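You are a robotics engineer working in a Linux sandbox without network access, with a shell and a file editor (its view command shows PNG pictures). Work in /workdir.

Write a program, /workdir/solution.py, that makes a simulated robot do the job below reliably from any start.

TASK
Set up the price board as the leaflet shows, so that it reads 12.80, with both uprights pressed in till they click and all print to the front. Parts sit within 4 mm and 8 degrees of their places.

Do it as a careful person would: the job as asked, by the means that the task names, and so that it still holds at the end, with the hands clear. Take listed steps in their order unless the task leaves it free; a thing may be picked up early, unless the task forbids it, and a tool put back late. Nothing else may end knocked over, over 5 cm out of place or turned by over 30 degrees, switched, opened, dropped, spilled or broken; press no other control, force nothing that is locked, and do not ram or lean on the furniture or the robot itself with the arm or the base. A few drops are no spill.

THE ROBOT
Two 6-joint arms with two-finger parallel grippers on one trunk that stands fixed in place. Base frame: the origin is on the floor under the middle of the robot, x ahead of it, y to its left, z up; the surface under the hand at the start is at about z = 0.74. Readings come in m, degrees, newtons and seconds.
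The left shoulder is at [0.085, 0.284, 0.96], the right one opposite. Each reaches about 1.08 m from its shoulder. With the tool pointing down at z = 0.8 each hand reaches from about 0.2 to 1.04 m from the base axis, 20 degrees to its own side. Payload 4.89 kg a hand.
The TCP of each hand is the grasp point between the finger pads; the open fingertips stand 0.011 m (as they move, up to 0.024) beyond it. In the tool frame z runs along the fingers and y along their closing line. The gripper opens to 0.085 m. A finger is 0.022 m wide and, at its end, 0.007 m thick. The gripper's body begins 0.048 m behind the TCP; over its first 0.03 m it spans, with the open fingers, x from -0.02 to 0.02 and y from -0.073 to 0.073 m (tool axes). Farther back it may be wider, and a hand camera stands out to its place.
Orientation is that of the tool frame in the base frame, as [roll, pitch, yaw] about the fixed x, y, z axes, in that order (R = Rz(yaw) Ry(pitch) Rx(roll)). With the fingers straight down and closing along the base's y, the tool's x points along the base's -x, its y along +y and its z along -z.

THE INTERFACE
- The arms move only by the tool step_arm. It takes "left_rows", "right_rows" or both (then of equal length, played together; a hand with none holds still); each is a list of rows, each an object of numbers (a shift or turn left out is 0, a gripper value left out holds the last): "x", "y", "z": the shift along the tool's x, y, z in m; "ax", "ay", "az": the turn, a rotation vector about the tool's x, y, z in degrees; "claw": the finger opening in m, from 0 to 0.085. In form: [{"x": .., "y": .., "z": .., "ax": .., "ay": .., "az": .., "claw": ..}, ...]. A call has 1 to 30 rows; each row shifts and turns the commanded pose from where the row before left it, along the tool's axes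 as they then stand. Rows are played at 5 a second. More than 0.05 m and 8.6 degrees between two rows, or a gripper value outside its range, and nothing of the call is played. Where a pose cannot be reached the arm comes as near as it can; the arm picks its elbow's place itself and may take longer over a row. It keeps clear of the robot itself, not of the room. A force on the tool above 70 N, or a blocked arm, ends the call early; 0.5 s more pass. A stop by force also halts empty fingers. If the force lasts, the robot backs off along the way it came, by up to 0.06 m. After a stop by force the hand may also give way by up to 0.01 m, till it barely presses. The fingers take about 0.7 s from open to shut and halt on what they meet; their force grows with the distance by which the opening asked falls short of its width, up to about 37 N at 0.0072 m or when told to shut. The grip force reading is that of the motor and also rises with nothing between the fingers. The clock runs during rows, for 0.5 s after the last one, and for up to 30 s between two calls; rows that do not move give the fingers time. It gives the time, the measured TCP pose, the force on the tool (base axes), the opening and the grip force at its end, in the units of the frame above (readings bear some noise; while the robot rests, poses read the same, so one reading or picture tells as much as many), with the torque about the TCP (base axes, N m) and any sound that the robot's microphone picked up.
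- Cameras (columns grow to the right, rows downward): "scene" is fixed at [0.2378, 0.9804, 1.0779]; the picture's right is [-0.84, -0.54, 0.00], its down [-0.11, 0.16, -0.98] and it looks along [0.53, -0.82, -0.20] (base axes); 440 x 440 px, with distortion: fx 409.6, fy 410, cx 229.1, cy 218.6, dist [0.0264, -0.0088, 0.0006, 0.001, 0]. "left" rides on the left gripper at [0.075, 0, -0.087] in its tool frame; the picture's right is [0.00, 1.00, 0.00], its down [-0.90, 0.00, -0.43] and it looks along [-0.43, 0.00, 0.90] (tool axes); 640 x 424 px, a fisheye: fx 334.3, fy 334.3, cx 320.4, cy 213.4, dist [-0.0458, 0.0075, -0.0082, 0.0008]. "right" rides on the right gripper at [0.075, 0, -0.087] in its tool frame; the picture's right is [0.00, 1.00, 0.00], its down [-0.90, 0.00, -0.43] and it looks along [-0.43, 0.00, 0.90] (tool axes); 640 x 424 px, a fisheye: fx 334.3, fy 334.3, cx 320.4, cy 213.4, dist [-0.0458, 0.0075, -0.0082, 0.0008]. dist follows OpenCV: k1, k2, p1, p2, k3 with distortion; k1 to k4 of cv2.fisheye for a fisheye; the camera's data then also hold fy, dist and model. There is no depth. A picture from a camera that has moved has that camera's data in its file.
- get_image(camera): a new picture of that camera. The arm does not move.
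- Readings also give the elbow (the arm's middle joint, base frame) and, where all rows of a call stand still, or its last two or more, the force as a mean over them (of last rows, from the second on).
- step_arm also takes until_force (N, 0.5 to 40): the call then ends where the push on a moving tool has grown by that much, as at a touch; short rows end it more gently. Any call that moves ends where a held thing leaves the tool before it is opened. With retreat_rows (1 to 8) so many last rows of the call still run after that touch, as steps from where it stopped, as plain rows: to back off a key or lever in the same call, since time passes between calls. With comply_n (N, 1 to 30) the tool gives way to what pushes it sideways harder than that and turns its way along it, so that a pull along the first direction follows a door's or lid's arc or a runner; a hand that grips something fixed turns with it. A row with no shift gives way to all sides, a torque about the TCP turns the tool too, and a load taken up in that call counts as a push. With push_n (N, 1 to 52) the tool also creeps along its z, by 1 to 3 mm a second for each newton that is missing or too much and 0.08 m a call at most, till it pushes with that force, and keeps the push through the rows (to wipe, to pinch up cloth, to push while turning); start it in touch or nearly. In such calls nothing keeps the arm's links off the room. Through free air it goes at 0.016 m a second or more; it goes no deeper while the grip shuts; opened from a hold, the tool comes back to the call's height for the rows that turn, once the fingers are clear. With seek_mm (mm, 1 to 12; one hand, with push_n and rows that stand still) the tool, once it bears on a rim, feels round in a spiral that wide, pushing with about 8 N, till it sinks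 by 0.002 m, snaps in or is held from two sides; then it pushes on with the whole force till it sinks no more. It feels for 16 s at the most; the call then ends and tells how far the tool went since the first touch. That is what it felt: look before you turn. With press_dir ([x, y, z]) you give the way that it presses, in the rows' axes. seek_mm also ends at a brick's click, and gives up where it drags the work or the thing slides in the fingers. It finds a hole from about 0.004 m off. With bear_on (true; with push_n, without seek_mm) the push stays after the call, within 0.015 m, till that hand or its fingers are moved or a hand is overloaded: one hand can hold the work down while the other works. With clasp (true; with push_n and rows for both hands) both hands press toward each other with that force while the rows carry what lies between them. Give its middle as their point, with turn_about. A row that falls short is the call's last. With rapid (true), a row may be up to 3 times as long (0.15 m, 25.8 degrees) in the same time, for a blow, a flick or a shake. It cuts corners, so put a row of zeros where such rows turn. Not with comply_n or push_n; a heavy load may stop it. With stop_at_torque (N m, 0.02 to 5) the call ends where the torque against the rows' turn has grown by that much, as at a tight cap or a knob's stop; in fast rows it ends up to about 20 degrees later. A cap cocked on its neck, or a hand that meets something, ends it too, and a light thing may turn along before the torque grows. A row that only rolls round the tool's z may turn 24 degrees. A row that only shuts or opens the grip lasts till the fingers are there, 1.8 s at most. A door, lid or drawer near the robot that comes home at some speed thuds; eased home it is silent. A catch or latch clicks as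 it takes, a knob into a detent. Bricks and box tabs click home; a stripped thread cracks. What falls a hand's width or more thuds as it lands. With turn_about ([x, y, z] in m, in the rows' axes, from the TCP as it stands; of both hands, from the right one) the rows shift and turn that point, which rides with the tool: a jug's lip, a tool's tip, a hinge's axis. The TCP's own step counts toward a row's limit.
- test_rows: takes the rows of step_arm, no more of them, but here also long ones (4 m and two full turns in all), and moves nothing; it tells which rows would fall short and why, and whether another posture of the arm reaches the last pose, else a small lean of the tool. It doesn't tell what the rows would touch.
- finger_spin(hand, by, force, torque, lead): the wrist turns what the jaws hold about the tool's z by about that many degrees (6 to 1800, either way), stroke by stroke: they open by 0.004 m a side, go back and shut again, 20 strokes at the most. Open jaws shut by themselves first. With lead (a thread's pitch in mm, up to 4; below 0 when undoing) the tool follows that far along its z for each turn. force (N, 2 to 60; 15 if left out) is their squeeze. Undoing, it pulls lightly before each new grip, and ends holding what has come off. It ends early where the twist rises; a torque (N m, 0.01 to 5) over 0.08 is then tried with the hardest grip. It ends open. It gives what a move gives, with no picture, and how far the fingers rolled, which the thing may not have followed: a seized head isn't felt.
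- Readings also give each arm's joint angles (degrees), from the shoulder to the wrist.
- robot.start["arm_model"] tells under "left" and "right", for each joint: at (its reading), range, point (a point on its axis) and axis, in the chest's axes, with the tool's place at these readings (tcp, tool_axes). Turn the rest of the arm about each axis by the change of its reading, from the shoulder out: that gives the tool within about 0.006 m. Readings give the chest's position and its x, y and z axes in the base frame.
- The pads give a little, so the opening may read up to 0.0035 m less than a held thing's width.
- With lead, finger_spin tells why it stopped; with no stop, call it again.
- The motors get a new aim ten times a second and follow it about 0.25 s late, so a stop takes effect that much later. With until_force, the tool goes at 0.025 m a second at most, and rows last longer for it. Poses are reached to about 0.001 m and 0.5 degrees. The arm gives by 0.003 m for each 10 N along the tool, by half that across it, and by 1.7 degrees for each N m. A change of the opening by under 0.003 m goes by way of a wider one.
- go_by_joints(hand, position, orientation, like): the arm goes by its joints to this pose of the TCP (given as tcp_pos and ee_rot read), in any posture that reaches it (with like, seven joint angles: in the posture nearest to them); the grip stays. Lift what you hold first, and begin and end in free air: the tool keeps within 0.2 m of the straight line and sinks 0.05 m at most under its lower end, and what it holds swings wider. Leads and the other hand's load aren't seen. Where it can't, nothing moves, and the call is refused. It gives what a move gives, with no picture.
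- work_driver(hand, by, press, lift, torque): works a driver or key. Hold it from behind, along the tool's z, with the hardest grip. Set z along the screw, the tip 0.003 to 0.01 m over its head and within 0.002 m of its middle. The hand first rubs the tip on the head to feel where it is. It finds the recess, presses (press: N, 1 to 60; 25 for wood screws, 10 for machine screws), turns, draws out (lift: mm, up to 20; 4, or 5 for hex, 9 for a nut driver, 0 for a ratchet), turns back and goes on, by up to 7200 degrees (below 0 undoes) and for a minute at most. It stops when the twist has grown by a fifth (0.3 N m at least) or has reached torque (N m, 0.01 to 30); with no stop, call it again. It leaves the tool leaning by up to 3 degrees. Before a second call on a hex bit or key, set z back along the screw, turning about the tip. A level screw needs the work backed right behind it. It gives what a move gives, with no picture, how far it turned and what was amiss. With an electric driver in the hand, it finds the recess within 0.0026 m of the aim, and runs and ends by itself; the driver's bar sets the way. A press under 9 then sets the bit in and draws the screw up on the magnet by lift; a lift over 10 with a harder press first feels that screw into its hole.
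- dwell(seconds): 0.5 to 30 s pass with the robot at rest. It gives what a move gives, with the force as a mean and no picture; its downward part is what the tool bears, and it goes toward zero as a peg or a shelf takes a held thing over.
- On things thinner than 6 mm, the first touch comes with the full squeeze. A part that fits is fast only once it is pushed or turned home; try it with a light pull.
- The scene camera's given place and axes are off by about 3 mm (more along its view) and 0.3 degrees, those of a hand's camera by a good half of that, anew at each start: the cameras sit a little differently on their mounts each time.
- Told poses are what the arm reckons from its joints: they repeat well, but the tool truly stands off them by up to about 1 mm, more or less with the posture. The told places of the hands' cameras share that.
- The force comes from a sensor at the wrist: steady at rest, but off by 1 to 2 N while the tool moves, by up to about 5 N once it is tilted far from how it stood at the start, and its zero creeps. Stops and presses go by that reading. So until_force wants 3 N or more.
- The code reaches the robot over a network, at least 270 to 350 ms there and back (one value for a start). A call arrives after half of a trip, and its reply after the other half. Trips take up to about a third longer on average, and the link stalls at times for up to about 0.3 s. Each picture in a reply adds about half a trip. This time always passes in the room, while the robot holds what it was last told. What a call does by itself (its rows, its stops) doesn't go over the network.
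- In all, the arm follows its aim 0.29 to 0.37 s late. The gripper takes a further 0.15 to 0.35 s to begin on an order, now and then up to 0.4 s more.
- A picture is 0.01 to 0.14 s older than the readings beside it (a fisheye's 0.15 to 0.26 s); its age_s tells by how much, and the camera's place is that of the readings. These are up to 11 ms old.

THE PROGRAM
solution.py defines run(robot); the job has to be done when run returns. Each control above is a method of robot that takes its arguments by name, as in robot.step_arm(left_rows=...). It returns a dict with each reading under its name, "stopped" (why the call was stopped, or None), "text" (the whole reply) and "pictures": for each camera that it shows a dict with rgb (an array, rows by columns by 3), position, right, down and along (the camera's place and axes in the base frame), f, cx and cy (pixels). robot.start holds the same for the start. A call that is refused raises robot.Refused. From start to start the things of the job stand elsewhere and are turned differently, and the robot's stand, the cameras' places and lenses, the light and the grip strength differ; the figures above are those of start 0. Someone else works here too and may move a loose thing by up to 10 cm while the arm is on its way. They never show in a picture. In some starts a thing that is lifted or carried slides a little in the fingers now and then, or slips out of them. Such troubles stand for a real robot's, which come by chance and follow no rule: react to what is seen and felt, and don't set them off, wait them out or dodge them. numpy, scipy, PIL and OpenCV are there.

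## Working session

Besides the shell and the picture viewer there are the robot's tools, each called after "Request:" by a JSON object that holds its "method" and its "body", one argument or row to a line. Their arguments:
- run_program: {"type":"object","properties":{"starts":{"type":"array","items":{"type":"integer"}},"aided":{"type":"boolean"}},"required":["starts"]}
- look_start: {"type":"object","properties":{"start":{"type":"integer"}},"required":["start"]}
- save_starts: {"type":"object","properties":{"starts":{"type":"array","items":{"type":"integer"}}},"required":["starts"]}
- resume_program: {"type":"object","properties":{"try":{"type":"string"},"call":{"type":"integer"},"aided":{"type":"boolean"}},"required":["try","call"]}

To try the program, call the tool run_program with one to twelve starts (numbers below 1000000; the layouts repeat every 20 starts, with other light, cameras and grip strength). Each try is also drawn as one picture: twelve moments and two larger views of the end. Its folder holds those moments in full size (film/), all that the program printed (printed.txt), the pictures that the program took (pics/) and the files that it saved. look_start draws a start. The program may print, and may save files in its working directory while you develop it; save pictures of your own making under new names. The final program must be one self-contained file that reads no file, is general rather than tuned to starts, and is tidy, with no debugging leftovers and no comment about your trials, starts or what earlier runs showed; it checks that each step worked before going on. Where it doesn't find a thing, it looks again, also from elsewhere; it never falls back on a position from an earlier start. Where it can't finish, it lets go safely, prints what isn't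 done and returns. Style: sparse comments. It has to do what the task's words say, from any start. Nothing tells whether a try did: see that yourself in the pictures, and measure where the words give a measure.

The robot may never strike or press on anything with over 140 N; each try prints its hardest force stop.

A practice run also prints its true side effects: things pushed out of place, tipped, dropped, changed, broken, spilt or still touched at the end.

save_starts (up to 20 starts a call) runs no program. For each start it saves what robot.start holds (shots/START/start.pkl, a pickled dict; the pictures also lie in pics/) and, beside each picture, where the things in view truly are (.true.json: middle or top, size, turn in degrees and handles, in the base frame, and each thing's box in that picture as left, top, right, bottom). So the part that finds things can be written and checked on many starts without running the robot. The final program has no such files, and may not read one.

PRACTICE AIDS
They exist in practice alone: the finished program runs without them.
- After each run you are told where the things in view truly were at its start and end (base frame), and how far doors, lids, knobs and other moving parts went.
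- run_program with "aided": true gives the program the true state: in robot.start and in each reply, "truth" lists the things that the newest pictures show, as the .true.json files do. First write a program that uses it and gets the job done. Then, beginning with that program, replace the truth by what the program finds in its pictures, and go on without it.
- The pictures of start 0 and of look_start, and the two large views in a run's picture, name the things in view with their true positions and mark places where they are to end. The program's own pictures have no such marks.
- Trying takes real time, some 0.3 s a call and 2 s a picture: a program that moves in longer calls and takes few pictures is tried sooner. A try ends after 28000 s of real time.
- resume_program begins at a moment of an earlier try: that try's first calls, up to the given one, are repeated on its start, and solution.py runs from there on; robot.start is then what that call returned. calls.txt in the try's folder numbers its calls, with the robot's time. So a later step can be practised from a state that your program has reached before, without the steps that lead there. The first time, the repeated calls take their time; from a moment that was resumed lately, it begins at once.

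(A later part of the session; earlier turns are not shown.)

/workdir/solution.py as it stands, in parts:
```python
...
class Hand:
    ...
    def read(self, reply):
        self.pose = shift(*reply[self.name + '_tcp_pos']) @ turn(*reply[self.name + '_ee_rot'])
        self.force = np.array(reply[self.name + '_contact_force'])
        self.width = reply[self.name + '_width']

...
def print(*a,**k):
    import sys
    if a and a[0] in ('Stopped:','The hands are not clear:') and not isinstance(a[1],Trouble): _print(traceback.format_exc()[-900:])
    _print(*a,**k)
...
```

```bash
cd /workdir && cat src/c_vision.py src/d_search.py src/g_base.py
```

```text
# ---------------------------------------------------------------- pictures and edge fitting

class View:
    """A picture with its camera. `screens` are (pose, shape) pairs that hide what lies behind them."""

    def __init__(self, picture, pose=None, screens=()):
        self.rgb = picture['rgb'].astype(np.float32)
        self.focal = np.array([picture['f'], picture.get('fy', picture['f'])])
        self.centre = np.array([picture['cx'], picture['cy']])
        self.dist = np.asarray(picture.get('dist', np.zeros(5)), float)
        self.fisheye = picture.get('model') == 'fisheye'
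        self.pose = camera_pose(picture) if pose is None else pose
        self.screens = list(screens)

    def project(self, points, pose=None):
        q = apply(inv(self.pose if pose is None else pose), points)
        r = np.hypot(q[..., 0], q[..., 1]) + 1e-12
        angle = np.arctan2(r, q[..., 2])
        k = self.dist
        if self.fisheye:
            a = np.minimum(angle, 1.3) ** 2
            rho = angle * (1 + a * (k[0] + a * (k[1] + a * (k[2] + a * k[3]))))
        else:
            t = np.tan(np.minimum(angle, 1.0))
            rho = t * (1 + t * t * (k[0] + t * t * k[1]))
        return self.centre + self.focal * q[..., :2] * (rho / r)[..., None]

    def inside(self, uv, margin=4):
        h, w = self.rgb.shape[:2]
        ok = (uv[..., 0] > margin) & (uv[..., 0] < w - margin) & (uv[..., 1] > margin) & (uv[..., 1] < h - margin)
        return ok & (np.linalg.norm((uv - self.centre) / self.focal, axis=-1) < 0.94)

    def rays(self, uv):
        """Unit directions (base frame) of these pixels."""
        angles = np.linspace(0, 1.25 if self.fisheye else 0.95, 400)
        radii = self.project(np.c_[np.sin(angles), 0 * angles, np.cos(angles)], np.eye(4))[:, 0] - self.centre[0]
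        d = (uv - self.centre) / self.focal
        r = np.linalg.norm(d, axis=-1, keepdims=True) + 1e-9
        angle = np.interp(r, radii / self.focal[0], angles)
        return np.concatenate([d / r * np.sin(angle), np.cos(angle)], -1) @ self.pose[:3, :3].T

    def sample(self, uv, image=None):
        image = self.rgb if image is None else image
        flat = uv.reshape(-1, 2).astype(np.float32)
        grid = np.pad(flat, ((0, -len(flat) % 512), (0, 0))).reshape(-1, 512, 2)
        out = cv2.remap(image, grid, None, cv2.INTER_CUBIC, borderMode=cv2.BORDER_REPLICATE)
        return out.reshape((-1,) + image.shape[2:])[:len(flat)].reshape(uv.shape[:-1] + image.shape[2:])

    def clear(self, points, others=()):
        """Which points are in the picture with nothing known in front of them."""
        ok = self.inside(self.project(points))
        for pose, shape in self.screens + list(others):
            ok[ok] = ~shape.hides(apply(inv(pose), self.pose[:3, 3]), apply(inv(pose), points[ok]))
        return ok


def camera_pose(picture):
    T = shift(*picture['position'])
    T[:3, :3] = Rotation.from_matrix(np.array([picture[k] for k in ('right', 'down', 'along')]).T).as_matrix()
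    return T


class Body:
    """A shape at a pose, free by `play` (mm and degrees, along and about the axes of `pivot`)."""

    def __init__(self, shape, pose, play=(0,) * 6, pivot=np.eye(4), reach=8):
        self.shape, self.pose, self.pivot, self.reach = shape, pose, pivot, reach
        self.play = np.array(play, float) * np.repeat([MM, DEG], 3)
        self.match = 0.0
        self.seen = 0

    def moved(self, v):
        return self.pose @ self.pivot @ twist(v) @ inv(self.pivot)


class Trace:
    """Short pieces of a body's edges in one view, with the picture's contrast across each piece."""
    STEP = 0.5

    def __init__(self, view, body, others, reach):
        self.view, self.body = view, body
        shape = body.shape
        ends = apply(body.pose, shape.edges)
        pixels = np.linalg.norm(np.diff(view.project(ends), axis=1)[:, 0], axis=1)
        count = np.where(pixels > 6, np.clip(np.round(pixels / 12), 1, 30), 0).astype(int)
        self.edge = np.repeat(np.arange(len(ends)), count)
        index = np.arange(len(self.edge)) - np.repeat(np.cumsum(count) - count, count)
        trim = np.minimum(2.0 / np.maximum(pixels, 1), 0.3)[self.edge, None]
        along = trim + (1 - 2 * trim) * (index[:, None] + np.linspace(0.1, 0.9, 5)) / count[self.edge, None]
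        a, b = shape.edges[self.edge, 0, None], shape.edges[self.edge, 1, None]
        local = a + (b - a) * along[..., None]
        world = apply(body.pose, local)
        ok = view.clear(world[:, ::2].reshape(-1, 3), others).reshape(-1, 3).all(1)
        self.edge, self.local = self.edge[ok], local[ok, 2]
        self.size = len(self.edge)
        if not self.size:
            return
        uv = view.project(world[ok])
        tangent = uv[:, -1] - uv[:, 0]
        self.normal = tangent[:, ::-1] * [-1, 1] / np.linalg.norm(tangent, axis=1, keepdims=True)
        self.uv = uv[:, 2]
        self.offsets = np.arange(-reach - 3, reach + 3.01, self.STEP)
        across = self.offsets[:, None] * self.normal[:, None, None, :]
        profile = view.sample(uv[:, :, None, :] + across).mean(1)
        slope = gaussian_filter1d(profile, 0.7 / self.STEP, axis=1, order=1, mode='nearest') / self.STEP
        level = 25 + gaussian_filter1d(profile.mean(2), 12 / self.STEP, axis=1, mode='nearest')
        to_eye = apply(inv(body.pose), view.pose[:3, 3]) - self.local
        crease = (np.einsum('mfc,mc->mf', shape.faces[self.edge], to_eye) > 0).all(1)
        tint = shape.tints[self.edge] * ~crease[:, None]
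        inward = view.project(apply(body.pose, self.local + 0.3 * MM * shape.inward[self.edge])) - self.uv
        signed = np.einsum('mtc,mc->mt', slope, tint) * np.sign((inward * self.normal).sum(1))[:, None]
        grey = slope.mean(2, keepdims=True)
        plain = np.linalg.norm(grey + 1.5 * (slope - grey), axis=2) / np.sqrt(3)
        self.contrast = np.where(tint.any(1)[:, None], np.maximum(signed, 0), plain) / level
        self.worth = self.contrast / (self.contrast + 0.04)
        self.expected = np.zeros(self.size)

    def score(self, moves):
        """Mean worth of the pieces for each row of pixel moves along their normals."""
        i = np.clip(np.round((moves - self.offsets[0]) / self.STEP).astype(int), 0, len(self.offsets) - 1)
        return self.worth[np.arange(self.size), i].mean(-1)

    def align(self, reach, swing):
        """Best slide and turn of the whole outline in the picture."""
        steps = np.arange(-reach, reach + 0.01, 1.0)
        arm = self.uv - self.uv.mean(0)
        spin = arm[:, 0] * self.normal[:, 1] - arm[:, 1] * self.normal[:, 0]
        spin /= max(np.abs(spin).max(), 1.0)
        grid = np.array(list(itertools.product(steps, steps, np.arange(-swing, swing + 0.01, 1.0))))
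        moves = grid @ np.c_[self.normal, spin].T
        self.expected = moves[np.argmax(self.score(moves) - 0.03 * (grid ** 2).sum(1) / max(reach, 1) ** 2)]

    def peaks(self, width):
        """The edge nearest to where each piece is expected, and its weight."""
        c = self.contrast
        top = np.zeros_like(c, bool)
        top[:, 1:-1] = (c[:, 1:-1] > c[:, :-2]) & (c[:, 1:-1] >= c[:, 2:])
        merit = top * self.worth * np.exp(-0.5 * ((self.offsets - self.expected[:, None]) / width) ** 2)
        i = np.clip(merit.argmax(1), 1, len(self.offsets) - 2)
        m = np.arange(self.size)
        left, mid, right = c[m, i - 1], c[m, i], c[m, i + 1]
        fine = np.clip(0.5 * (right - left) / np.maximum(2 * mid - left - right, 1e-9), -0.5, 0.5)
        weight = np.where((merit[m, i] > 0.03) & (mid > 0.012), self.worth[m, i], 0.0)
        return self.offsets[i] + fine * self.STEP, weight


def fit(views, bodies, camera_play=(0.0, 0.0), rounds=2):
    """Moves bodies and cameras, each within its play, till the bodies' edges lie on those in the pictures."""
    items = list(bodies) + list(views)
    play = np.concatenate([b.play for b in bodies] + [np.repeat(np.multiply(camera_play, [MM, DEG]), 3)] * len(views))
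    prior = np.diag(np.ones(len(play)))
    total = np.zeros(len(play))
    for lap in range(rounds):
        solids = [(b.pose, b.shape) for b in bodies]
        traces = [Trace(v, b, solids, 2 * b.reach if lap == 0 else 3)
                  for v in views for b in bodies if len(b.shape.edges)]
        traces = [t for t in traces if t.size >= 3]
        if not traces:
            break
        blocks = []
        for t in traces:
            if lap == 0:
                t.align(t.body.reach, t.body.reach // 2 if t.body.play[3:].max() > 0.5 * DEG else 0)
            J = np.zeros((t.size, len(play)))
            world = apply(t.body.pose, t.local)
            for k, e in enumerate(np.eye(6) * 1e-5):
                J[:, 6 * items.index(t.body) + k] = \
                    ((t.view.project(apply(t.body.moved(e), t.local)) - t.uv) * t.normal).sum(1)
                J[:, 6 * items.index(t.view) + k] = \
                    ((t.view.project(world, t.view.pose @ twist(e)) - t.uv) * t.normal).sum(1)
            blocks.append(J * play / 1e-5)
        J = np.vstack(blocks)
        for width in (2.0, 1.5, 1.0, 0.8) if lap == 0 else (1.2, 0.9, 0.7):
            found, weight = map(np.concatenate, zip(*[t.peaks(width) for t in traces]))
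            miss = found - np.concatenate([t.expected for t in traces])
            for _ in range(3):
                w = weight / (1 + (miss / (0.6 * width)) ** 2) / 0.7 ** 2
                normal = J.T @ (J * w[:, None]) + prior
                x = np.linalg.solve(normal, J.T @ (w * found) - total)
                miss = found - J @ x
            for t, block in zip(traces, blocks):
                t.expected = block @ x
        total += x
        good = np.split((np.abs(miss) < 1.0) & (weight > 0.3), np.cumsum([t.size for t in traces])[:-1])
        for b in bodies:
            own = np.concatenate([g for t, g in zip(traces, good) if t.body is b] + [np.zeros(0, bool)])
            b.seen, b.match = int(own.sum()), own.sum() / max(len(own), 1)
        for item, v in zip(items, (x * play).reshape(-1, 6)):
            item.pose = item.moved(v) if isinstance(item, Body) else item.pose @ twist(v)


# ---------------------------------------------------------------- finding things by their colours

CELL = 0.004
TABLE_AREA = (0.32, 1.32), (-0.8, 0.8)


def ramp(value, zero, one):
    return np.clip((value - zero) / (one - zero), 0, 1)


def colour_maps(view, table):
    """For each colour a map from -1 (absent) to 1, measured against the table's colour; 0 behind the hands."""
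    if hasattr(view, 'maps'):
        return view.maps
    h, w = view.rgb.shape[:2]
    coarse = np.stack(np.meshgrid(np.arange(1.5, w, 4), np.arange(1.5, h, 4)), -1)
    rays = view.rays(coarse).reshape(-1, 3)
    spots = view.pose[:3, 3] + rays * np.clip((table - view.pose[2, 3]) / np.minimum(rays[:, 2:], -1e-3), 0, 2)
    free = view.clear(spots).reshape(coarse.shape[:2])
    log = np.log(cv2.GaussianBlur(view.rgb, (0, 0), 0.7) + 8)
    ground = log[2::4, 2::4][free & ((spots[:, 0] > 0.5) & (spots[:, 0] < 1.15)).reshape(free.shape)]
    if len(ground) < 100:
        ground = log[2::4, 2::4].reshape(-1, 3)
    casts = np.ptp(ground - np.median(ground - ground.mean(1, keepdims=True), axis=0), axis=1)
    ground = ground[casts <= max(np.percentile(casts, 30), 0.2)]
    ground = ground[ground[:, 1] >= np.percentile(ground[:, 1], 90) - 0.35]
    r, g, b = np.moveaxis(log - np.median(ground, axis=0), -1, 0)
    light = (r + g + b) / 3
    grey = ramp(np.maximum(np.abs(r - g), np.abs(r - b)), 0.42, 0.28)
    maps = dict(red=ramp(r - g, 0.5, 0.75) * ramp(g - b, 0.45, 0.3),
                orange=ramp(r - g, 0.4, 0.6) * ramp(g - b, 0.3, 0.45),
                yellow=ramp(g - b, 0.18, 0.42) * ramp(r - g, 0.55, 0.4),
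                blue=ramp(b - r, 0.25, 0.45),
                dark=ramp(light, -0.4, -0.65) * grey,
                pale=ramp(light, -0.6, -0.4) * grey)
    free = cv2.erode(cv2.resize(free.astype(np.uint8), (w, h), interpolation=cv2.INTER_NEAREST), np.ones((7, 7)))
    view.maps = {name: ((2 * m - 1) * free).astype(np.float32) for name, m in maps.items()}
    view.free = free.astype(np.float32)
    return view.maps


def colour_at(views, table, colour, points):
    """The colour map's mean over the views at these points; 0 where none of them sees."""
    total, count = np.zeros(points.shape[:-1], np.float32), np.zeros(points.shape[:-1], np.float32)
    for view in views:
        layer = colour_maps(view, table)[colour]
        uv = view.project(points)
        u, v = np.moveaxis(np.clip(np.round(uv), 0, np.array(layer.shape[::-1]) - 1).astype(int), -1, 0)
        seen = view.inside(uv)
        total += layer[v, u] * seen
        count += view.free[v, u] * seen
    return total / np.maximum(count, 1)


def search(views, table, pattern, yaws, near=None, radius=0.15, count=1):
    """The best (score, pose) pairs for a pattern: a list of (colour, weight, height, points), in mm."""
    area = TABLE_AREA if near is None else [span(c, 2 * radius + 0.4) for c in near[:2]]
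    xs, ys = (np.arange(*limits, CELL) for limits in area)
    grid = np.stack(np.meshgrid(xs, ys, [table], indexing='ij'), -1)[:, :, 0]
    layers = {key: np.pad(colour_at(views, table, key[0], grid + UP * key[1] * MM), 60)
              for key in {(colour, height) for colour, _, height, _ in pattern}}
    scores = np.zeros((len(yaws), len(xs), len(ys)), np.float32)
    for score, yaw in zip(scores, yaws):
        for colour, weight, height, points in pattern:
            cells = np.round(np.array(points) * MM @ turn(z=yaw)[:2, :2].T / CELL).astype(int) + 60
            part = sum(layers[colour, height][i:i + len(xs), j:j + len(ys)] for i, j in cells)
            score += part * (weight / len(points))
    scores /= sum(abs(part[1]) for part in pattern)
    if near is not None:
        scores[:, np.linalg.norm(grid[..., :2] - near[:2], axis=-1) > radius] = -1
    found = []
    for _ in range(count):
        k, i, j = np.unravel_index(scores.argmax(), scores.shape)
        k0, i0, j0 = max(k - 3, 0), max(i - 6, 0), max(j - 6, 0)
        peak = np.maximum(scores[k0:k + 4, i0:i + 7, j0:j + 7] - scores[k, i, j] + 0.03, 0)
        dk, di, dj = np.tensordot(np.indices(peak.shape), peak, 3) / peak.sum()
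        yaw = yaws[k0] + dk * (yaws[1] - yaws[0])
        found.append((float(scores[k, i, j]), planar(xs[i0] + di * CELL, ys[j0] + dj * CELL, yaw, table)))
        scores[:, max(i - 15, 0):i + 16, max(j - 15, 0):j + 16] = -1
    return found


def frame_points(half_x, half_y):
    t = np.linspace(-0.95, 0.95, 9)
    return lattice(t * half_x, (-half_y, half_y)) + lattice((-half_x, half_x), t * half_y)


BASE_PATTERN = [('red', 3, 30, lattice(np.linspace(-120, 120, 15), (-45, -35))),
                ('red', -1, 30, lattice(np.linspace(-110, 110, 7), (-70, -12))),
                ('red', -0.5, 30, lattice((-138, 138), (-44, -36))),
                ('dark', 2, 12, lattice(np.linspace(-126, 126, 9), (0, 30, 57))),
                ('dark', -1, 12, frame_points(147, 77))]
FRAME_RACK_PATTERN = [('blue', 2, 8, frame_points(134, 139)), ('blue', -2, 8, frame_points(148, 153)),
                      ('blue', 1, 8, lattice(np.linspace(-100, 100, 5), (-75, -15, 70)))]
RAIL_PATTERN = [('dark', 3, 24, lattice(np.linspace(-122, 122, 15), (-7, 7))),
                ('dark', -2, 24, lattice(np.linspace(-120, 120, 9), (-34, 34))),
                ('dark', -0.6, 24, lattice((-144, 144), (-4, 4)))]
LEAFLET_PATTERN = [('dark', weight, z, [(x, y) for x in xs])
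                   for weight, xs, height in ((1, (45, 80, 120, 160), 45), (1, (45, 80, 120, 160), 72),
                                              (-1, (-20, 15, 188), 55), (-0.5, (120, 160), 105),
                                              (-0.5, (45, 80, 120, 160), 2))
                   for _, y, z in on_leaflet([(0, height)])]


def figure_rack_pattern(places):
    """The star, and figure tiles at these places."""
    share = len(places) / 6
    return [('yellow', share, z, [(x + dx, y) for x, y in places for dx in (-16, 16)]) for z in (30, 45, 60, 73)] \
        + [('yellow', -share / 2, 73, [(x + dx, y + 16) for x, y in places for dx in (-12, 12)]),
           ('orange', 0.7, 45, lattice((-12, 12), (70,))), ('orange', 0.3, 90, lattice((-8, 8), (70,)))]


# ---------------------------------------------------------------- bringing the base to the front, facing the robot

BASE_HALF = (0.135, 0.065)


def floor_gap(places, obstacles):
    """For the base at each (x, y, yaw), its distance from the nearest of the (pose, half sizes) rectangles."""
    def outline(half):
        return np.array(frame_points(*half) + lattice(*zip(half, np.negative(half)))) @ [1, 1j]

    def distance(z, half):
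        over = np.stack([np.abs(z.real), np.abs(z.imag)], -1) - half
        return (np.linalg.norm(np.maximum(over, 0), axis=-1) + np.minimum(over.max(-1), 0)).min(-1)

    places = np.asarray(places, float)
    middle, spin = places[..., :1] + 1j * places[..., 1:2], np.exp(1j * places[..., 2:] * DEG)
    least = np.full(places.shape[:-1], np.inf)
    for T, half in obstacles:
        other, other_spin = T[0, 3] + 1j * T[1, 3], np.exp(1j * yaw_of(T) * DEG)
        least = np.minimum(least, distance((middle + spin * outline(BASE_HALF) - other) / other_spin, half))
        least = np.minimum(least, distance((other + other_spin * outline(half) - middle) / spin, BASE_HALF))
    return least


class BaseMover:
    """The base is too heavy for one hand, so it is dragged, and turned with the open fingers astride its strip."""

    def __init__(self, table):
        self.table, self.rig, self.base = table, table.rig, table.base
        self.x = table.middle()[0]

    def obstacles(self, rail=True):
        t = self.table
        return [(t.figure_rack.pose, (0.11, 0.14)), (t.frame_rack.pose, (0.14, 0.145)),
                (t.leaflet.pose @ at(y=96), (0.21, 0.096))] + [(t.rail.pose, (0.128, 0.012))] * rail

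    def places(self, xs, yaw):
        ys = np.arange(self.table.frame_rack.pose[1, 3], self.table.figure_rack.pose[1, 3], 0.01)
        return np.array(list(itertools.product(xs, ys, [yaw])))

    def stand(self):
        places = self.places([self.x], FACING)
        gaps = floor_gap(places, self.obstacles(rail=False))
        return places[gaps.argmax()], gaps.max()

    def in_place(self):
        (x, y, _), gap = self.stand()
        now = flat(self.base.pose)
        return abs(wrap(now[2] - FACING)) < 6 and -0.02 < now[0] - x < 0.025 and abs(now[1] - y) < 0.03 \
            and floor_gap(now, self.obstacles()) > min(gap - 0.01, 0.018)

    def plan(self, rail=True):
        """The next move's target (x, y, yaw), and the least clearance on the whole way to the stand."""
        now, (stand, _), obstacles = flat(self.base.pose), self.stand(), self.obstacles(rail)

        def cost(gaps):
            return 20 * np.maximum(0.022 - gaps, 0) + 100 * np.maximum(0.008 - gaps, 0)

        def slide(A, B):
            A, B = np.broadcast_arrays(A, B)
            gaps = floor_gap(np.linspace(A, B, 9), obstacles)
            slack = np.maximum(0.022 - gaps[0], 0) * np.linspace(1, 0, 9).reshape((9,) + (1,) * (A.ndim - 1))
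            return (gaps + slack).min(0), np.linalg.norm((B - A)[..., :2], axis=-1)

        goal, swing, least = np.r_[stand[:2], now[2]], wrap(FACING - now[2]), np.inf
        if abs(swing) >= 6:
            spots = np.vstack([now, self.places(np.arange(self.table.edge + 0.085, 0.8, 0.02), now[2])])
            spots = spots[spots[:, 0] < 0.8]
            swings = [s for s in (swing, swing - 360, swing + 360) if abs(s) < 210]
            gaps = np.array([floor_gap(np.linspace(spots, spots + (0, 0, s), 19), obstacles).min(0) for s in swings])
            ways = [np.linalg.norm(spots[:, :2] - p[:2], axis=1) for p in (now, stand)]
            costs = cost(gaps) + ways[0] + ways[1] + 0.12 * (ways[0] > 0) + 0.05 * (ways[1] > 0.015)
            k, i = np.unravel_index(costs.argmin(), costs.shape)
            goal, least = spots[i], gaps[k, i]
            least = min(least, slide(np.r_[goal[:2], FACING], stand)[0])
            if ways[0][i] == 0:
                return now + (0, 0, swings[k]), least
        vias = np.vstack([goal, self.places(np.arange(self.x, max(now[0], self.x) + 0.03, 0.03), now[2])[::2]])
        (gap_1, way_1), (gap_2, way_2) = slide(now, vias), slide(vias, goal)
        gaps = np.minimum(gap_1, gap_2)
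        i = np.argmin(cost(gaps) + way_1 + way_2 + 0.05 * (way_2 > 0) + 9 * (way_1 < 0.008))
        return vias[i], min(least, gaps[i])

    def rail_in_the_way(self):
        return self.plan()[1] < min(self.plan(rail=False)[1], 0.02) - 0.004 \
            or floor_gap(self.stand()[0], self.obstacles()) < min(self.stand()[1], 0.02) - 0.004

    def drag_grips(self, goal):
        """(cost, tool pose in the base's frame, width) of holds on the strip and on the sockets."""
        way = apply(inv(self.base.pose), np.r_[goal[:2], self.table.z])[:2]
        way /= np.linalg.norm(way)
        holds = [(x, STRIP_Y, 0, 0.018) for x in (0, -50, 50, -105, 105)]
        holds += [(x, SOCKET_Y, yaw, width) for x in (-SOCKET_X, SOCKET_X) for yaw, width in ((0, 0.03), (90, 0.036))]
        for (x, y, yaw, width), flip, tilt in itertools.product(holds, (0, 180), (0, -15, 15, -30, 30, -42, 42)):
            tips = at(x, y, PLATE_TOP + 2.5 + 11 * abs(np.sin(tilt * DEG))) @ turn(z=yaw + flip) @ DOWN @ turn(y=tilt)
            lever = abs(x * way[1] - y * way[0])
            cost = lever / 40 + (x * way[0] + y * way[1] < -60) + abs(tilt) / 40
            yield cost, tips @ shift(z=-tip_depth(width)), width + 0.024

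    def fork_grips(self, goal):
        side = np.sign(goal[2] - yaw_of(self.base.pose))
        for flip in (0, 180):
            yield 0, at(0, STRIP_Y, 27.5) @ turn(z=flip - 90 - 33 * side) @ DOWN, OPEN

    def choose(self, grips, goal):
        """The best hand and grip that can take the base to the goal, with the tool's poses on the way."""
        now = flat(self.base.pose)
        count = 2 + int(max(np.linalg.norm(goal[:2] - now[:2]) / 0.02, abs(goal[2] - now[2]) / 5))
        path = [planar(*place, self.table.z) for place in np.linspace(now, goal, count)]
        pose = self.base.pose
        options = [(cost + 0.2 * (pose @ grip)[0, 0] - hand.side * (pose @ grip)[1, 3], hand, grip, claw)
                   for (cost, grip, claw), hand in itertools.product(grips, self.rig.hands)]
        for _, hand, grip, claw in sorted(options, key=lambda option: option[0]):
            poses = [shift(z=0.05) @ path[0] @ grip] + [T @ grip for T in path]
            way = hand.reaches(poses[0]) and hand.follow(poses + [shift(z=0.05) @ poses[-1]], 0.12)
            if way and all(self.table.room(hand, T, claw, but=[self.base], arms=False) > 0.002 for T in way[::2]):
                return hand, grip, claw, path
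        return None

    def step(self):
        """One drag or turn."""
        table, rig, base = self.table, self.rig, self.base
        now, goal = flat(base.pose), self.plan()[0]
        turning = abs(goal[2] - now[2]) > 1
        for share in (1, 0.6, 0.3):
            part = now + (goal - now) * share + (0, 0, np.sign(goal[2] - now[2]) * 8 * turning)
            choice = self.choose(list((self.fork_grips if turning else self.drag_grips)(part)), part)
            if choice:
                break
        else:
            raise Trouble('the base is out of reach')
        hand, grip, claw, path = choice
        table.park(rig.other(hand))
        planned = base.pose
        table.travel(hand, shift(z=0.05) @ planned @ grip, claw)
        if not table.confirm(base, [rig.look(hand)]):
            table.locate(base, hand)
        off, twisted = apart(planned, base.pose)
        if off > 0.008 or twisted > 3:
            return
        if apart(hand.aim, shift(z=0.05) @ planned @ grip)[0] > 0.01:
            table.travel(hand, shift(z=0.05) @ planned @ grip, claw)
        path = [T @ inv(planned) @ base.pose for T in path]
        rig.go(hand, shift(z=0.03) @ base.pose @ grip)
        if not rig.go(hand, base.pose @ grip, until_force=6):
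            if not turning:
                rig.grip(hand, 0.0)
            rig.play({hand: [T @ grip for T in path[1:] + path[-1:] * 2]})
            if turning:
                rig.go(hand, hand.aim @ turn(z=5 * np.sign(goal[2] - now[2])))
            else:
                rig.grip(hand, claw)
            base.pose = planar(*flat(hand.pose @ inv(grip)), table.z) @ turn(z=-2 * np.sign(goal[2] - now[2]) * turning)
        rig.go(hand, shift(z=0.05) @ hand.aim)
        if not table.confirm(base, [rig.look(hand)]):
            table.locate(base, hand)
```

```bash
cd /workdir && cat src/d_wide.py; cat src/*.py > /tmp/clean.py; python3 -m pyflakes /tmp/clean.py 2>&1 | head; awk 'length>120' src/*.py
```

```text
# ---------------------------------------------------------------- wide searches for a part that has slid or fallen

def depth_map(view, solids):
    """The distance to the nearest of the (pose, shape) solids at each pixel; infinite where there is none."""
    h, w = view.rgb.shape[:2]
    rays = view.rays(np.stack(np.meshgrid(np.arange(0.5, w, 2), np.arange(0.5, h, 2)), -1)).reshape(-1, 3)
    depth = np.full(len(rays), np.inf, np.float32)
    for pose, shape in solids:
        eye, local = apply(inv(pose), view.pose[:3, 3]), rays @ pose[:3, :3] + 1e-12
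        for box in shape.boxes - eye:
            middle, radius = box.mean(0), np.linalg.norm(box[1] - box[0]) / 2
            limit = middle @ middle - radius ** 2
            near = np.flatnonzero(local @ middle > (np.sqrt(limit) if limit > 0 else -np.inf))
            t = box[:, None] / local[near]
            enter, leave = t.min(0).max(1), t.max(0).min(1)
            hit = (enter < leave) & (enter > 0)
            depth[near[hit]] = np.minimum(depth[near[hit]], enter[hit])
    return cv2.resize(depth.reshape(h // 2, w // 2), (w, h), interpolation=cv2.INTER_NEAREST)


class Probe:
    """A view with the distance to what is known at each pixel."""

    def __init__(self, view, solids):
        self.view, self.eye = view, view.pose[:3, 3]
        self.depth = depth_map(view, view.screens + list(solids))

    def pixels(self, points, slack=0.004):
        """Row and column of each point, and whether it can be seen."""
        uv = self.view.project(points)
        u, v = np.moveaxis(np.clip(np.round(uv), 0, np.array(self.depth.shape[::-1]) - 1).astype(int), -1, 0)
        in_front = np.linalg.norm(points - self.eye, axis=-1) < self.depth[v, u] + slack
        return uv, (v, u), self.view.inside(uv) & in_front


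def carry(poses, vectors, w=1):
    """Points (w = 1) or directions (w = 0) as they lie at each of the poses."""
    return vectors @ poses[:, :3, :3].transpose(0, 2, 1) + w * poses[:, None, :3, 3]


def random_turns(count, rng):
    poses = np.tile(np.eye(4), (count, 1, 1))
    poses[:, :3, :3] = Rotation.from_quat(rng.normal(size=(count, 4))).as_matrix()
    return poses


def scatter(poses, spread, pivot, rng):
    """Each pose shifted and turned about the pivot at random (mm and degrees)."""
    v = rng.normal(size=(len(poses), 6)) * spread * np.repeat([MM, DEG], 3)
    moves = np.tile(np.eye(4), (len(poses), 1, 1))
    moves[:, :3, :3], moves[:, :3, 3] = Rotation.from_rotvec(v[:, 3:]).as_matrix(), v[:, :3]
    return poses @ shift(*pivot) @ moves @ shift(*-pivot)


def climb(score, poses, spread, pivot, keep=40, laps=10, tries=20):
    """The best poses climb the score by shrinking random steps. Returns scores and poses, best first."""
    rng = np.random.default_rng(0)
    scores = np.concatenate([score(poses[i:i + 1000]) for i in range(0, len(poses), 1000)])
    for lap in range(laps):
        order = np.argsort(-scores)[:keep if lap < laps // 2 else max(keep // 3, 1)]
        scores, poses = scores[order], poses[order]
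        trials = scatter(np.repeat(poses, tries, axis=0), np.multiply(spread, 0.8 ** lap), pivot, rng)
        results = score(trials).reshape(-1, tries)
        best = results.argmax(1) + tries * np.arange(len(poses))
        better = results.max(1) > scores
        scores[better], poses[better] = results.max(1)[better], trials[best][better]
    order = np.argsort(-scores)
    return scores[order], poses[order]


def edge_scorer(probes, shape, blur=1.4):
    """A function that rates poses by how much of the shape's outline lies on edges in the pictures."""
    lengths = np.linalg.norm(shape.edges[:, 1] - shape.edges[:, 0], axis=1)
    counts = np.clip(np.round(lengths / 0.006), 1, 10).astype(int)
    edge = np.repeat(np.arange(len(counts)), counts)
    along = np.concatenate([(np.arange(n) + 0.5) / n for n in counts])[:, None]
    ways = (shape.edges[:, 1] - shape.edges[:, 0])[edge]
    points, steps = shape.edges[edge, 0] + along * ways, ways / counts[edge, None]
    inwards, firsts, slopes = 0.3 * MM * shape.inward[edge], np.cumsum(counts) - counts, []
    for probe in probes:
        smooth = cv2.GaussianBlur(probe.view.rgb, (0, 0), blur)
        level = 25 + cv2.GaussianBlur(smooth.mean(2), (0, 0), 8)
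        slopes.append(np.stack(np.gradient(smooth, axis=(1, 0)), -1) / level[..., None, None])

    def score(poses):
        world, total = carry(poses, points), np.zeros(len(poses))
        for probe, slope in zip(probes, slopes):
            uv, index, seen = probe.pixels(world)
            to_eye = np.einsum('nji,nj->ni', poses[:, :3, :3], probe.eye - poses[:, :3, 3])[:, None] - points
            facing = np.einsum('mfc,nmc->nmf', shape.faces[edge], to_eye)
            way, inward = (probe.view.project(world + carry(poses, v, 0)) - uv for v in (0.1 * steps, inwards))
            length = np.linalg.norm(way, axis=-1) + 1e-9
            way /= length[..., None]
            normal = way[..., ::-1] * [-1, 1]
            normal *= np.sign((normal * inward).sum(-1) + 1e-12)[..., None]
            across, lengthwise = (np.einsum('nmcd,nmd->nmc', slope[index], v) for v in (normal, way))
            tinted = shape.tints[edge].any(1) & ~(facing > 0).all(-1)
            contrast = np.where(tinted, (across * shape.tints[edge]).sum(-1), np.abs(across).mean(-1))
            contrast = np.maximum(contrast - 1.5 * np.abs(lengthwise).mean(-1), 0)
            weight = 10 * length * (seen & (facing >= 0).any(-1))
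            shown, worth = (np.add.reduceat(v, firsts, axis=1) for v in (weight, weight * contrast / (contrast + 0.02)))
            total += (np.sqrt(shown) * (worth / (shown + 1e-9) - 0.4)).sum(1)
        return total
    return score


def print_scorer(probes, marks, near):
    """A function that rates poses round `near` by how well the pictures show the printed marks, up to 1 for each."""
    rng, samples = np.random.default_rng(0), []
    for mark in marks:
        points = rng.choice(mark.points, 200)
        kernel = np.exp(-0.5 * (cdist(points, mark.points) / 0.002) ** 2)
        samples.append((points, mark.normal, kernel @ mark.shades / kernel.sum(1, keepdims=True)))
    blurs = [0.0023 * probe.view.focal[0] / np.linalg.norm(near[:3, 3] - probe.eye) for probe in probes]
    images = [np.log(cv2.GaussianBlur(probe.view.rgb, (0, 0), blur) + 15) for probe, blur in zip(probes, blurs)]

    def score(poses):
        total = np.zeros(len(poses))
        for (probe, image), (points, normal, wanted) in lattice(zip(probes, images), samples):
            to_eye = probe.eye - carry(poses, points.mean(0)[None])[:, 0]
            facing = dot(poses[:, :3, :3] @ normal, to_eye) > 0.3 * np.linalg.norm(to_eye, axis=1)
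            _, index, seen = probe.pixels(carry(poses[facing], points))
            weight = np.sqrt(seen / np.maximum(seen.sum(1, keepdims=True), 1))[..., None]
            shading = np.linalg.qr(weight * (points + normal))[0]
            a, b = (v - shading @ (shading.transpose(0, 2, 1) @ v) for v in (weight * wanted, weight * image[index]))
            aa, ab, bb = (dot(u, v).sum(1) for u, v in ((a, a), (a, b), (b, b)))
            total[facing] += seen.mean(1) * np.maximum(ab, 0) ** 2 / ((aa + 0.02) * (bb + 0.09 * aa + 1e-6))
        return total
    return score


def part_scorer(probes, part, near):
    """A function that rates a part's poses round `near` by its outline and its print."""
    edges, prints = edge_scorer(probes, part.shape), print_scorer(probes, part.prints(), near)
    ways = turnings(part.shape) if part.lost or part.sightings is not None else [np.eye(4)]
    return lambda poses: edges(poses) + 40 * np.max([prints(poses @ way) for way in ways], axis=0)


def slide_search(probes, part):
    """The pose of a held part that may have slid and turned between the pads."""
    rng, tool, centre = np.random.default_rng(0), part.carrier.pose, np.zeros(3)
    looks = part_scorer(probes, part, part.pose)

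    def score(tools):
        poses = tools @ part.offset
        palm, pads = part.shape.distance(carry(inv(poses) @ tool, np.array([(0, 0, -0.044), (0, 0, 0.006)]))).T
        return looks(poses) - 100 * ((palm < 0) | (pads > 0.02))

    down = tool[:3, :3] @ (-tool[2, :3] * (1, 0, 1))
    drops = np.array([shift(*down * drop) @ tool for drop in np.linspace(0, sag(tool, part.pose, part.shape), 800)])
    starts = np.vstack([tool[None], scatter(drops, (3, 0, 3, 0, 3, 0), centre, rng)]
                       + [scatter(np.tile(tool, (2000, 1, 1)), spread, centre, rng)
                          for spread in ((12, 0, 16, 0, 14, 0), (130 * part.shape.size.max(), 0, 12, 0, 4, 0))])
    return climb(score, starts, (4, 0.4, 4, 0, 3, 0), centre, keep=24)[1][0] @ part.offset


def covered(view, pose, shape):
    """1 at the pixels on and next to the shape at this pose, else 0."""
    return cv2.dilate(np.isfinite(depth_map(view, [(pose, shape)])).astype(np.float32), np.ones((7, 7)))


def change_map(probe, before, table, vacated):
    """From -1 where a picture is as before to 1 where it has changed; 0 where the part or its shadow was before."""
    view, (pose, shape) = probe.view, vacated
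    h, w = view.rgb.shape[:2]
    rays = view.rays(np.stack(np.meshgrid(np.arange(w), np.arange(h)), -1))
    depth = np.minimum(probe.depth, np.clip((table - probe.eye[2]) / np.minimum(rays[..., 2], -1e-3), 0, 2))
    spots = probe.eye + rays * depth[..., None]
    old = before.sample(before.project(spots))
    new, old = (np.log(cv2.GaussianBlur(np.maximum(image, 0), (0, 0), 1.0) + 15) for image in (view.rgb, old))
    new -= np.median((new - old)[::4, ::4], axis=(0, 1))
    square = np.ones((3, 3))
    step = np.maximum(new - cv2.dilate(old, square), 0) - np.maximum(cv2.erode(old, square) - new, 0)
    light, grey = step.mean(2), ramp(np.ptp(step, axis=2), 0.14, 0.07)
    shadow = grey * ramp(light, -0.8, -0.6) * (light < 0)
    near = shape.distance(apply(inv(pose), spots)) < 0.07
    lifted = ramp(np.ptp(step, axis=2) - 0.4 * light, 0.1, 0.04) * (light > 0) * near
    changed = ramp(np.abs(step).max(2), 0.025, 0.11) * (1 - 0.35 * shadow - 0.5 * lifted)
    return ((2 * changed - 1) * (1 - covered(view, pose, shape))).astype(np.float32)


def region_scorer(probes, changes, shape):
    """A function that rates poses by how much of the shape falls on what has changed: about 1 for each view."""
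    points, normals, areas = shape.patches(max(0.008, shape.size.max() / 18))
    areas = areas / np.prod(np.sort(shape.size)[1:]) * 0.5 ** 2

    def score(poses):
        world, ways, total = carry(poses, points), carry(poses, normals, 0), np.zeros(len(poses))
        for probe, change in zip(probes, changes):
            _, index, seen = probe.pixels(world)
            to_eye = probe.eye - world
            cover = areas * np.maximum((ways * to_eye).sum(-1), 0) / np.linalg.norm(to_eye, axis=-1) ** 3
            total += (cover * seen * change[index]).sum(1)
        return total
    return score


def fallen_poses(probes, changes, shape, table, allowed, rng, count=6000):
    """Random poses of the shape, most of them lying flat, at spots that have changed in several views."""
    spots = [np.zeros((0, 3))]
    smooth = [cv2.blur(change, (5, 5)) for change in changes]
    for probe, change in zip(probes, smooth):
        pixels = np.argwhere(change > 0.1)[:, ::-1]
        if len(pixels):
            rays = probe.view.rays(rng.choice(pixels, 6000))
            heights = np.minimum(rng.exponential(rng.choice((0.015, 0.1), len(rays))), 0.3)
            spots.append(probe.eye + rays * ((table + heights - probe.eye[2]) / np.minimum(rays[:, 2], -0.1))[:, None])
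    spots = np.vstack(spots)
    spots = spots[allowed(spots)]
    if not len(spots):
        return np.zeros((0, 4, 4))
    votes = sum(change[index] * seen for change, (_, index, seen) in zip(smooth, (p.pixels(spots) for p in probes)))
    spots = spots[np.argsort(-votes)[:1500]]
    sides = [T for T in Rotation.create_group('O').as_matrix() if np.abs(T[2]) @ shape.size < 0.03]
    lying = Rotation.from_rotvec(np.outer(rng.uniform(0, 2 * np.pi, count), UP)).as_matrix() @ rng.choice(sides, count)
    poses = random_turns(count, rng)
    poses[::2, :3, :3] = lying[::2]
    inner = shape.middle + shape.size * rng.uniform(-0.4, 0.4, (count, 3))
    poses[:, :3, 3] = rng.choice(spots, count) - np.einsum('nij,nj->ni', poses[:, :3, :3], inner)
    return poses


def rolled(pose, shape):
    """A bar along the same line with each of its sides up in turn, and with either end first."""
    axis = shape.size.argmax()
    frame = Rotation.align_vectors([pose[:3, axis], UP], [(1, 0, 0), UP], (1e6, 1))[0]
    poses = np.tile(shift(*apply(pose, shape.middle)), (24, 1, 1))
    poses[:, :3, :3] = (frame * Rotation.create_group('O')).as_matrix()
    return poses[np.abs(poses[:, :3, axis] @ pose[:3, axis]) > 0.9] @ shift(*-shape.middle)


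def support_scorer(solids, shape, table):
    """A function that gives, for poses of the shape, minus the mm by which it floats or sinks into something."""
    points = shape.skin[np.linspace(0, len(shape.skin) - 1, 60).astype(int)]
    points = np.vstack([points] + [lattice(*box.T) for box in shape.boxes])

    def score(poses):
        world = carry(poses, points)
        least = world[..., 2].min(1) - table
        for pose, solid in solids:
            least = np.minimum(least, solid.distance(apply(inv(pose), world)).min(1))
        return -np.maximum(np.abs(least / MM - 0.5) - 1, 0)
    return score


def shades(view, points):
    """The log colours at these points, smoothed over about a millimetre."""
    blur = 1.2 * MM * view.focal[0] / np.linalg.norm(points.reshape(-1, 3).mean(0) - view.pose[:3, 3])
    return np.log(np.maximum(view.sample(view.project(points), cv2.GaussianBlur(view.rgb, (0, 0), blur)), 0) + 15)


def streak(view, points):
    """How plainly a dark or a bright line runs along a strip of points (across by lengthwise), up to 1."""
    levels = np.log(np.maximum(view.sample(view.project(points)), 0) + 15).mean(2)
    levels = gaussian_filter1d(levels, 4, axis=1, mode='nearest')
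    dips = [np.minimum(np.maximum.accumulate(v), np.maximum.accumulate(v[::-1])[::-1]) - v for v in (levels, -levels)]
    depth = np.median(np.max(dips, axis=1), axis=1).max()
    return depth / (depth + 0.07)


def likeness(mark, view, pose):
    """How well the picture shows the mark on a part at this pose, up to 1; None if that face can't be seen."""
    to_eye = apply(inv(pose), view.pose[:3, 3]) - mark.points.mean(0)
    seen = view.clear(apply(pose, mark.points))
    if mark.normal @ to_eye < 0.4 * np.linalg.norm(to_eye) or seen.mean() < 0.5:
        return None
    if mark.shades is None:
        across = len(np.unique(mark.points[:, 1]))
        strip = mark.points.reshape(across, -1, 3)[:, seen.reshape(across, -1).all(0)]
        return streak(view, apply(pose, strip)) if strip.shape[1] > 12 else None
    points, size = mark.points[seen], np.ptp(mark.points, axis=0)
    waves = np.array(lattice(*[np.arange(1 + int(s / 0.01)) / max(s, MM) for s in size]))
    shading = np.cos(np.pi * waves * (points - mark.points.min(0))[:, None]).prod(2)
    detail = np.linalg.pinv(shading, 1e-3)
    slips = np.array(lattice(*[(0,) if k else (-2, -1, 0, 1, 2) for k in mark.normal])) * MM
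    found = shades(view, apply(pose, points + slips[:, None]))
    found = found - shading @ (detail @ found)
    wanted = mark.shades[seen] - shading @ (detail @ mark.shades[seen])
    spread = wanted.std() * np.hypot(found.std((1, 2)), 0.3 * wanted.std())
    return max(((wanted * found).mean((1, 2)) / (spread + 1e-9)).max(), 0.0)
python3.13: No module named pyflakes
```

```bash
cd /workdir && cat src/*.py > solution.py && cp -r src /tmp/src_040 && python3 -c "
import ast,sys
s=open('solution.py').read(); t=ast.parse(s)
names={n.id for n in ast.walk(t) if isinstance(n,ast.Name) and isinstance(n.ctx,ast.Load)}|{n.attr for n in ast.walk(t) if isinstance(n,ast.Attribute) and isinstance(n.ctx,ast.Load)}
for n in ast.walk(t):
    if isinstance(n,(ast.FunctionDef,ast.ClassDef)) and n.name not in names and not n.name.startswith('__'): print('unused',n.name)
    if isinstance(n,ast.Name) and isinstance(n.ctx,ast.Store) and n.id not in names and n.id!='_': print('unused var',n.id,n.lineno)
    if isinstance(n,ast.Attribute) and isinstance(n.ctx,ast.Store) and n.attr not in names: print('unused attr',n.attr,n.lineno)
"; grep -n -E "open\(|pickle|truth|print\(" solution.py; wc solution.py; ls runs/038_start244
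```

```text
unused run
2568:        print('Stopped:', trouble)
2573:            print('The hands are not clear:', trouble)
2574:    print('Not in place: ' + ', '.join(undone) if undone else 'The price board is set up.')
  2574  15967 131954 solution.py
calls.txt
cases.pkl
film
film.png
pics
printed.txt
shots.pkl
solution.py
```

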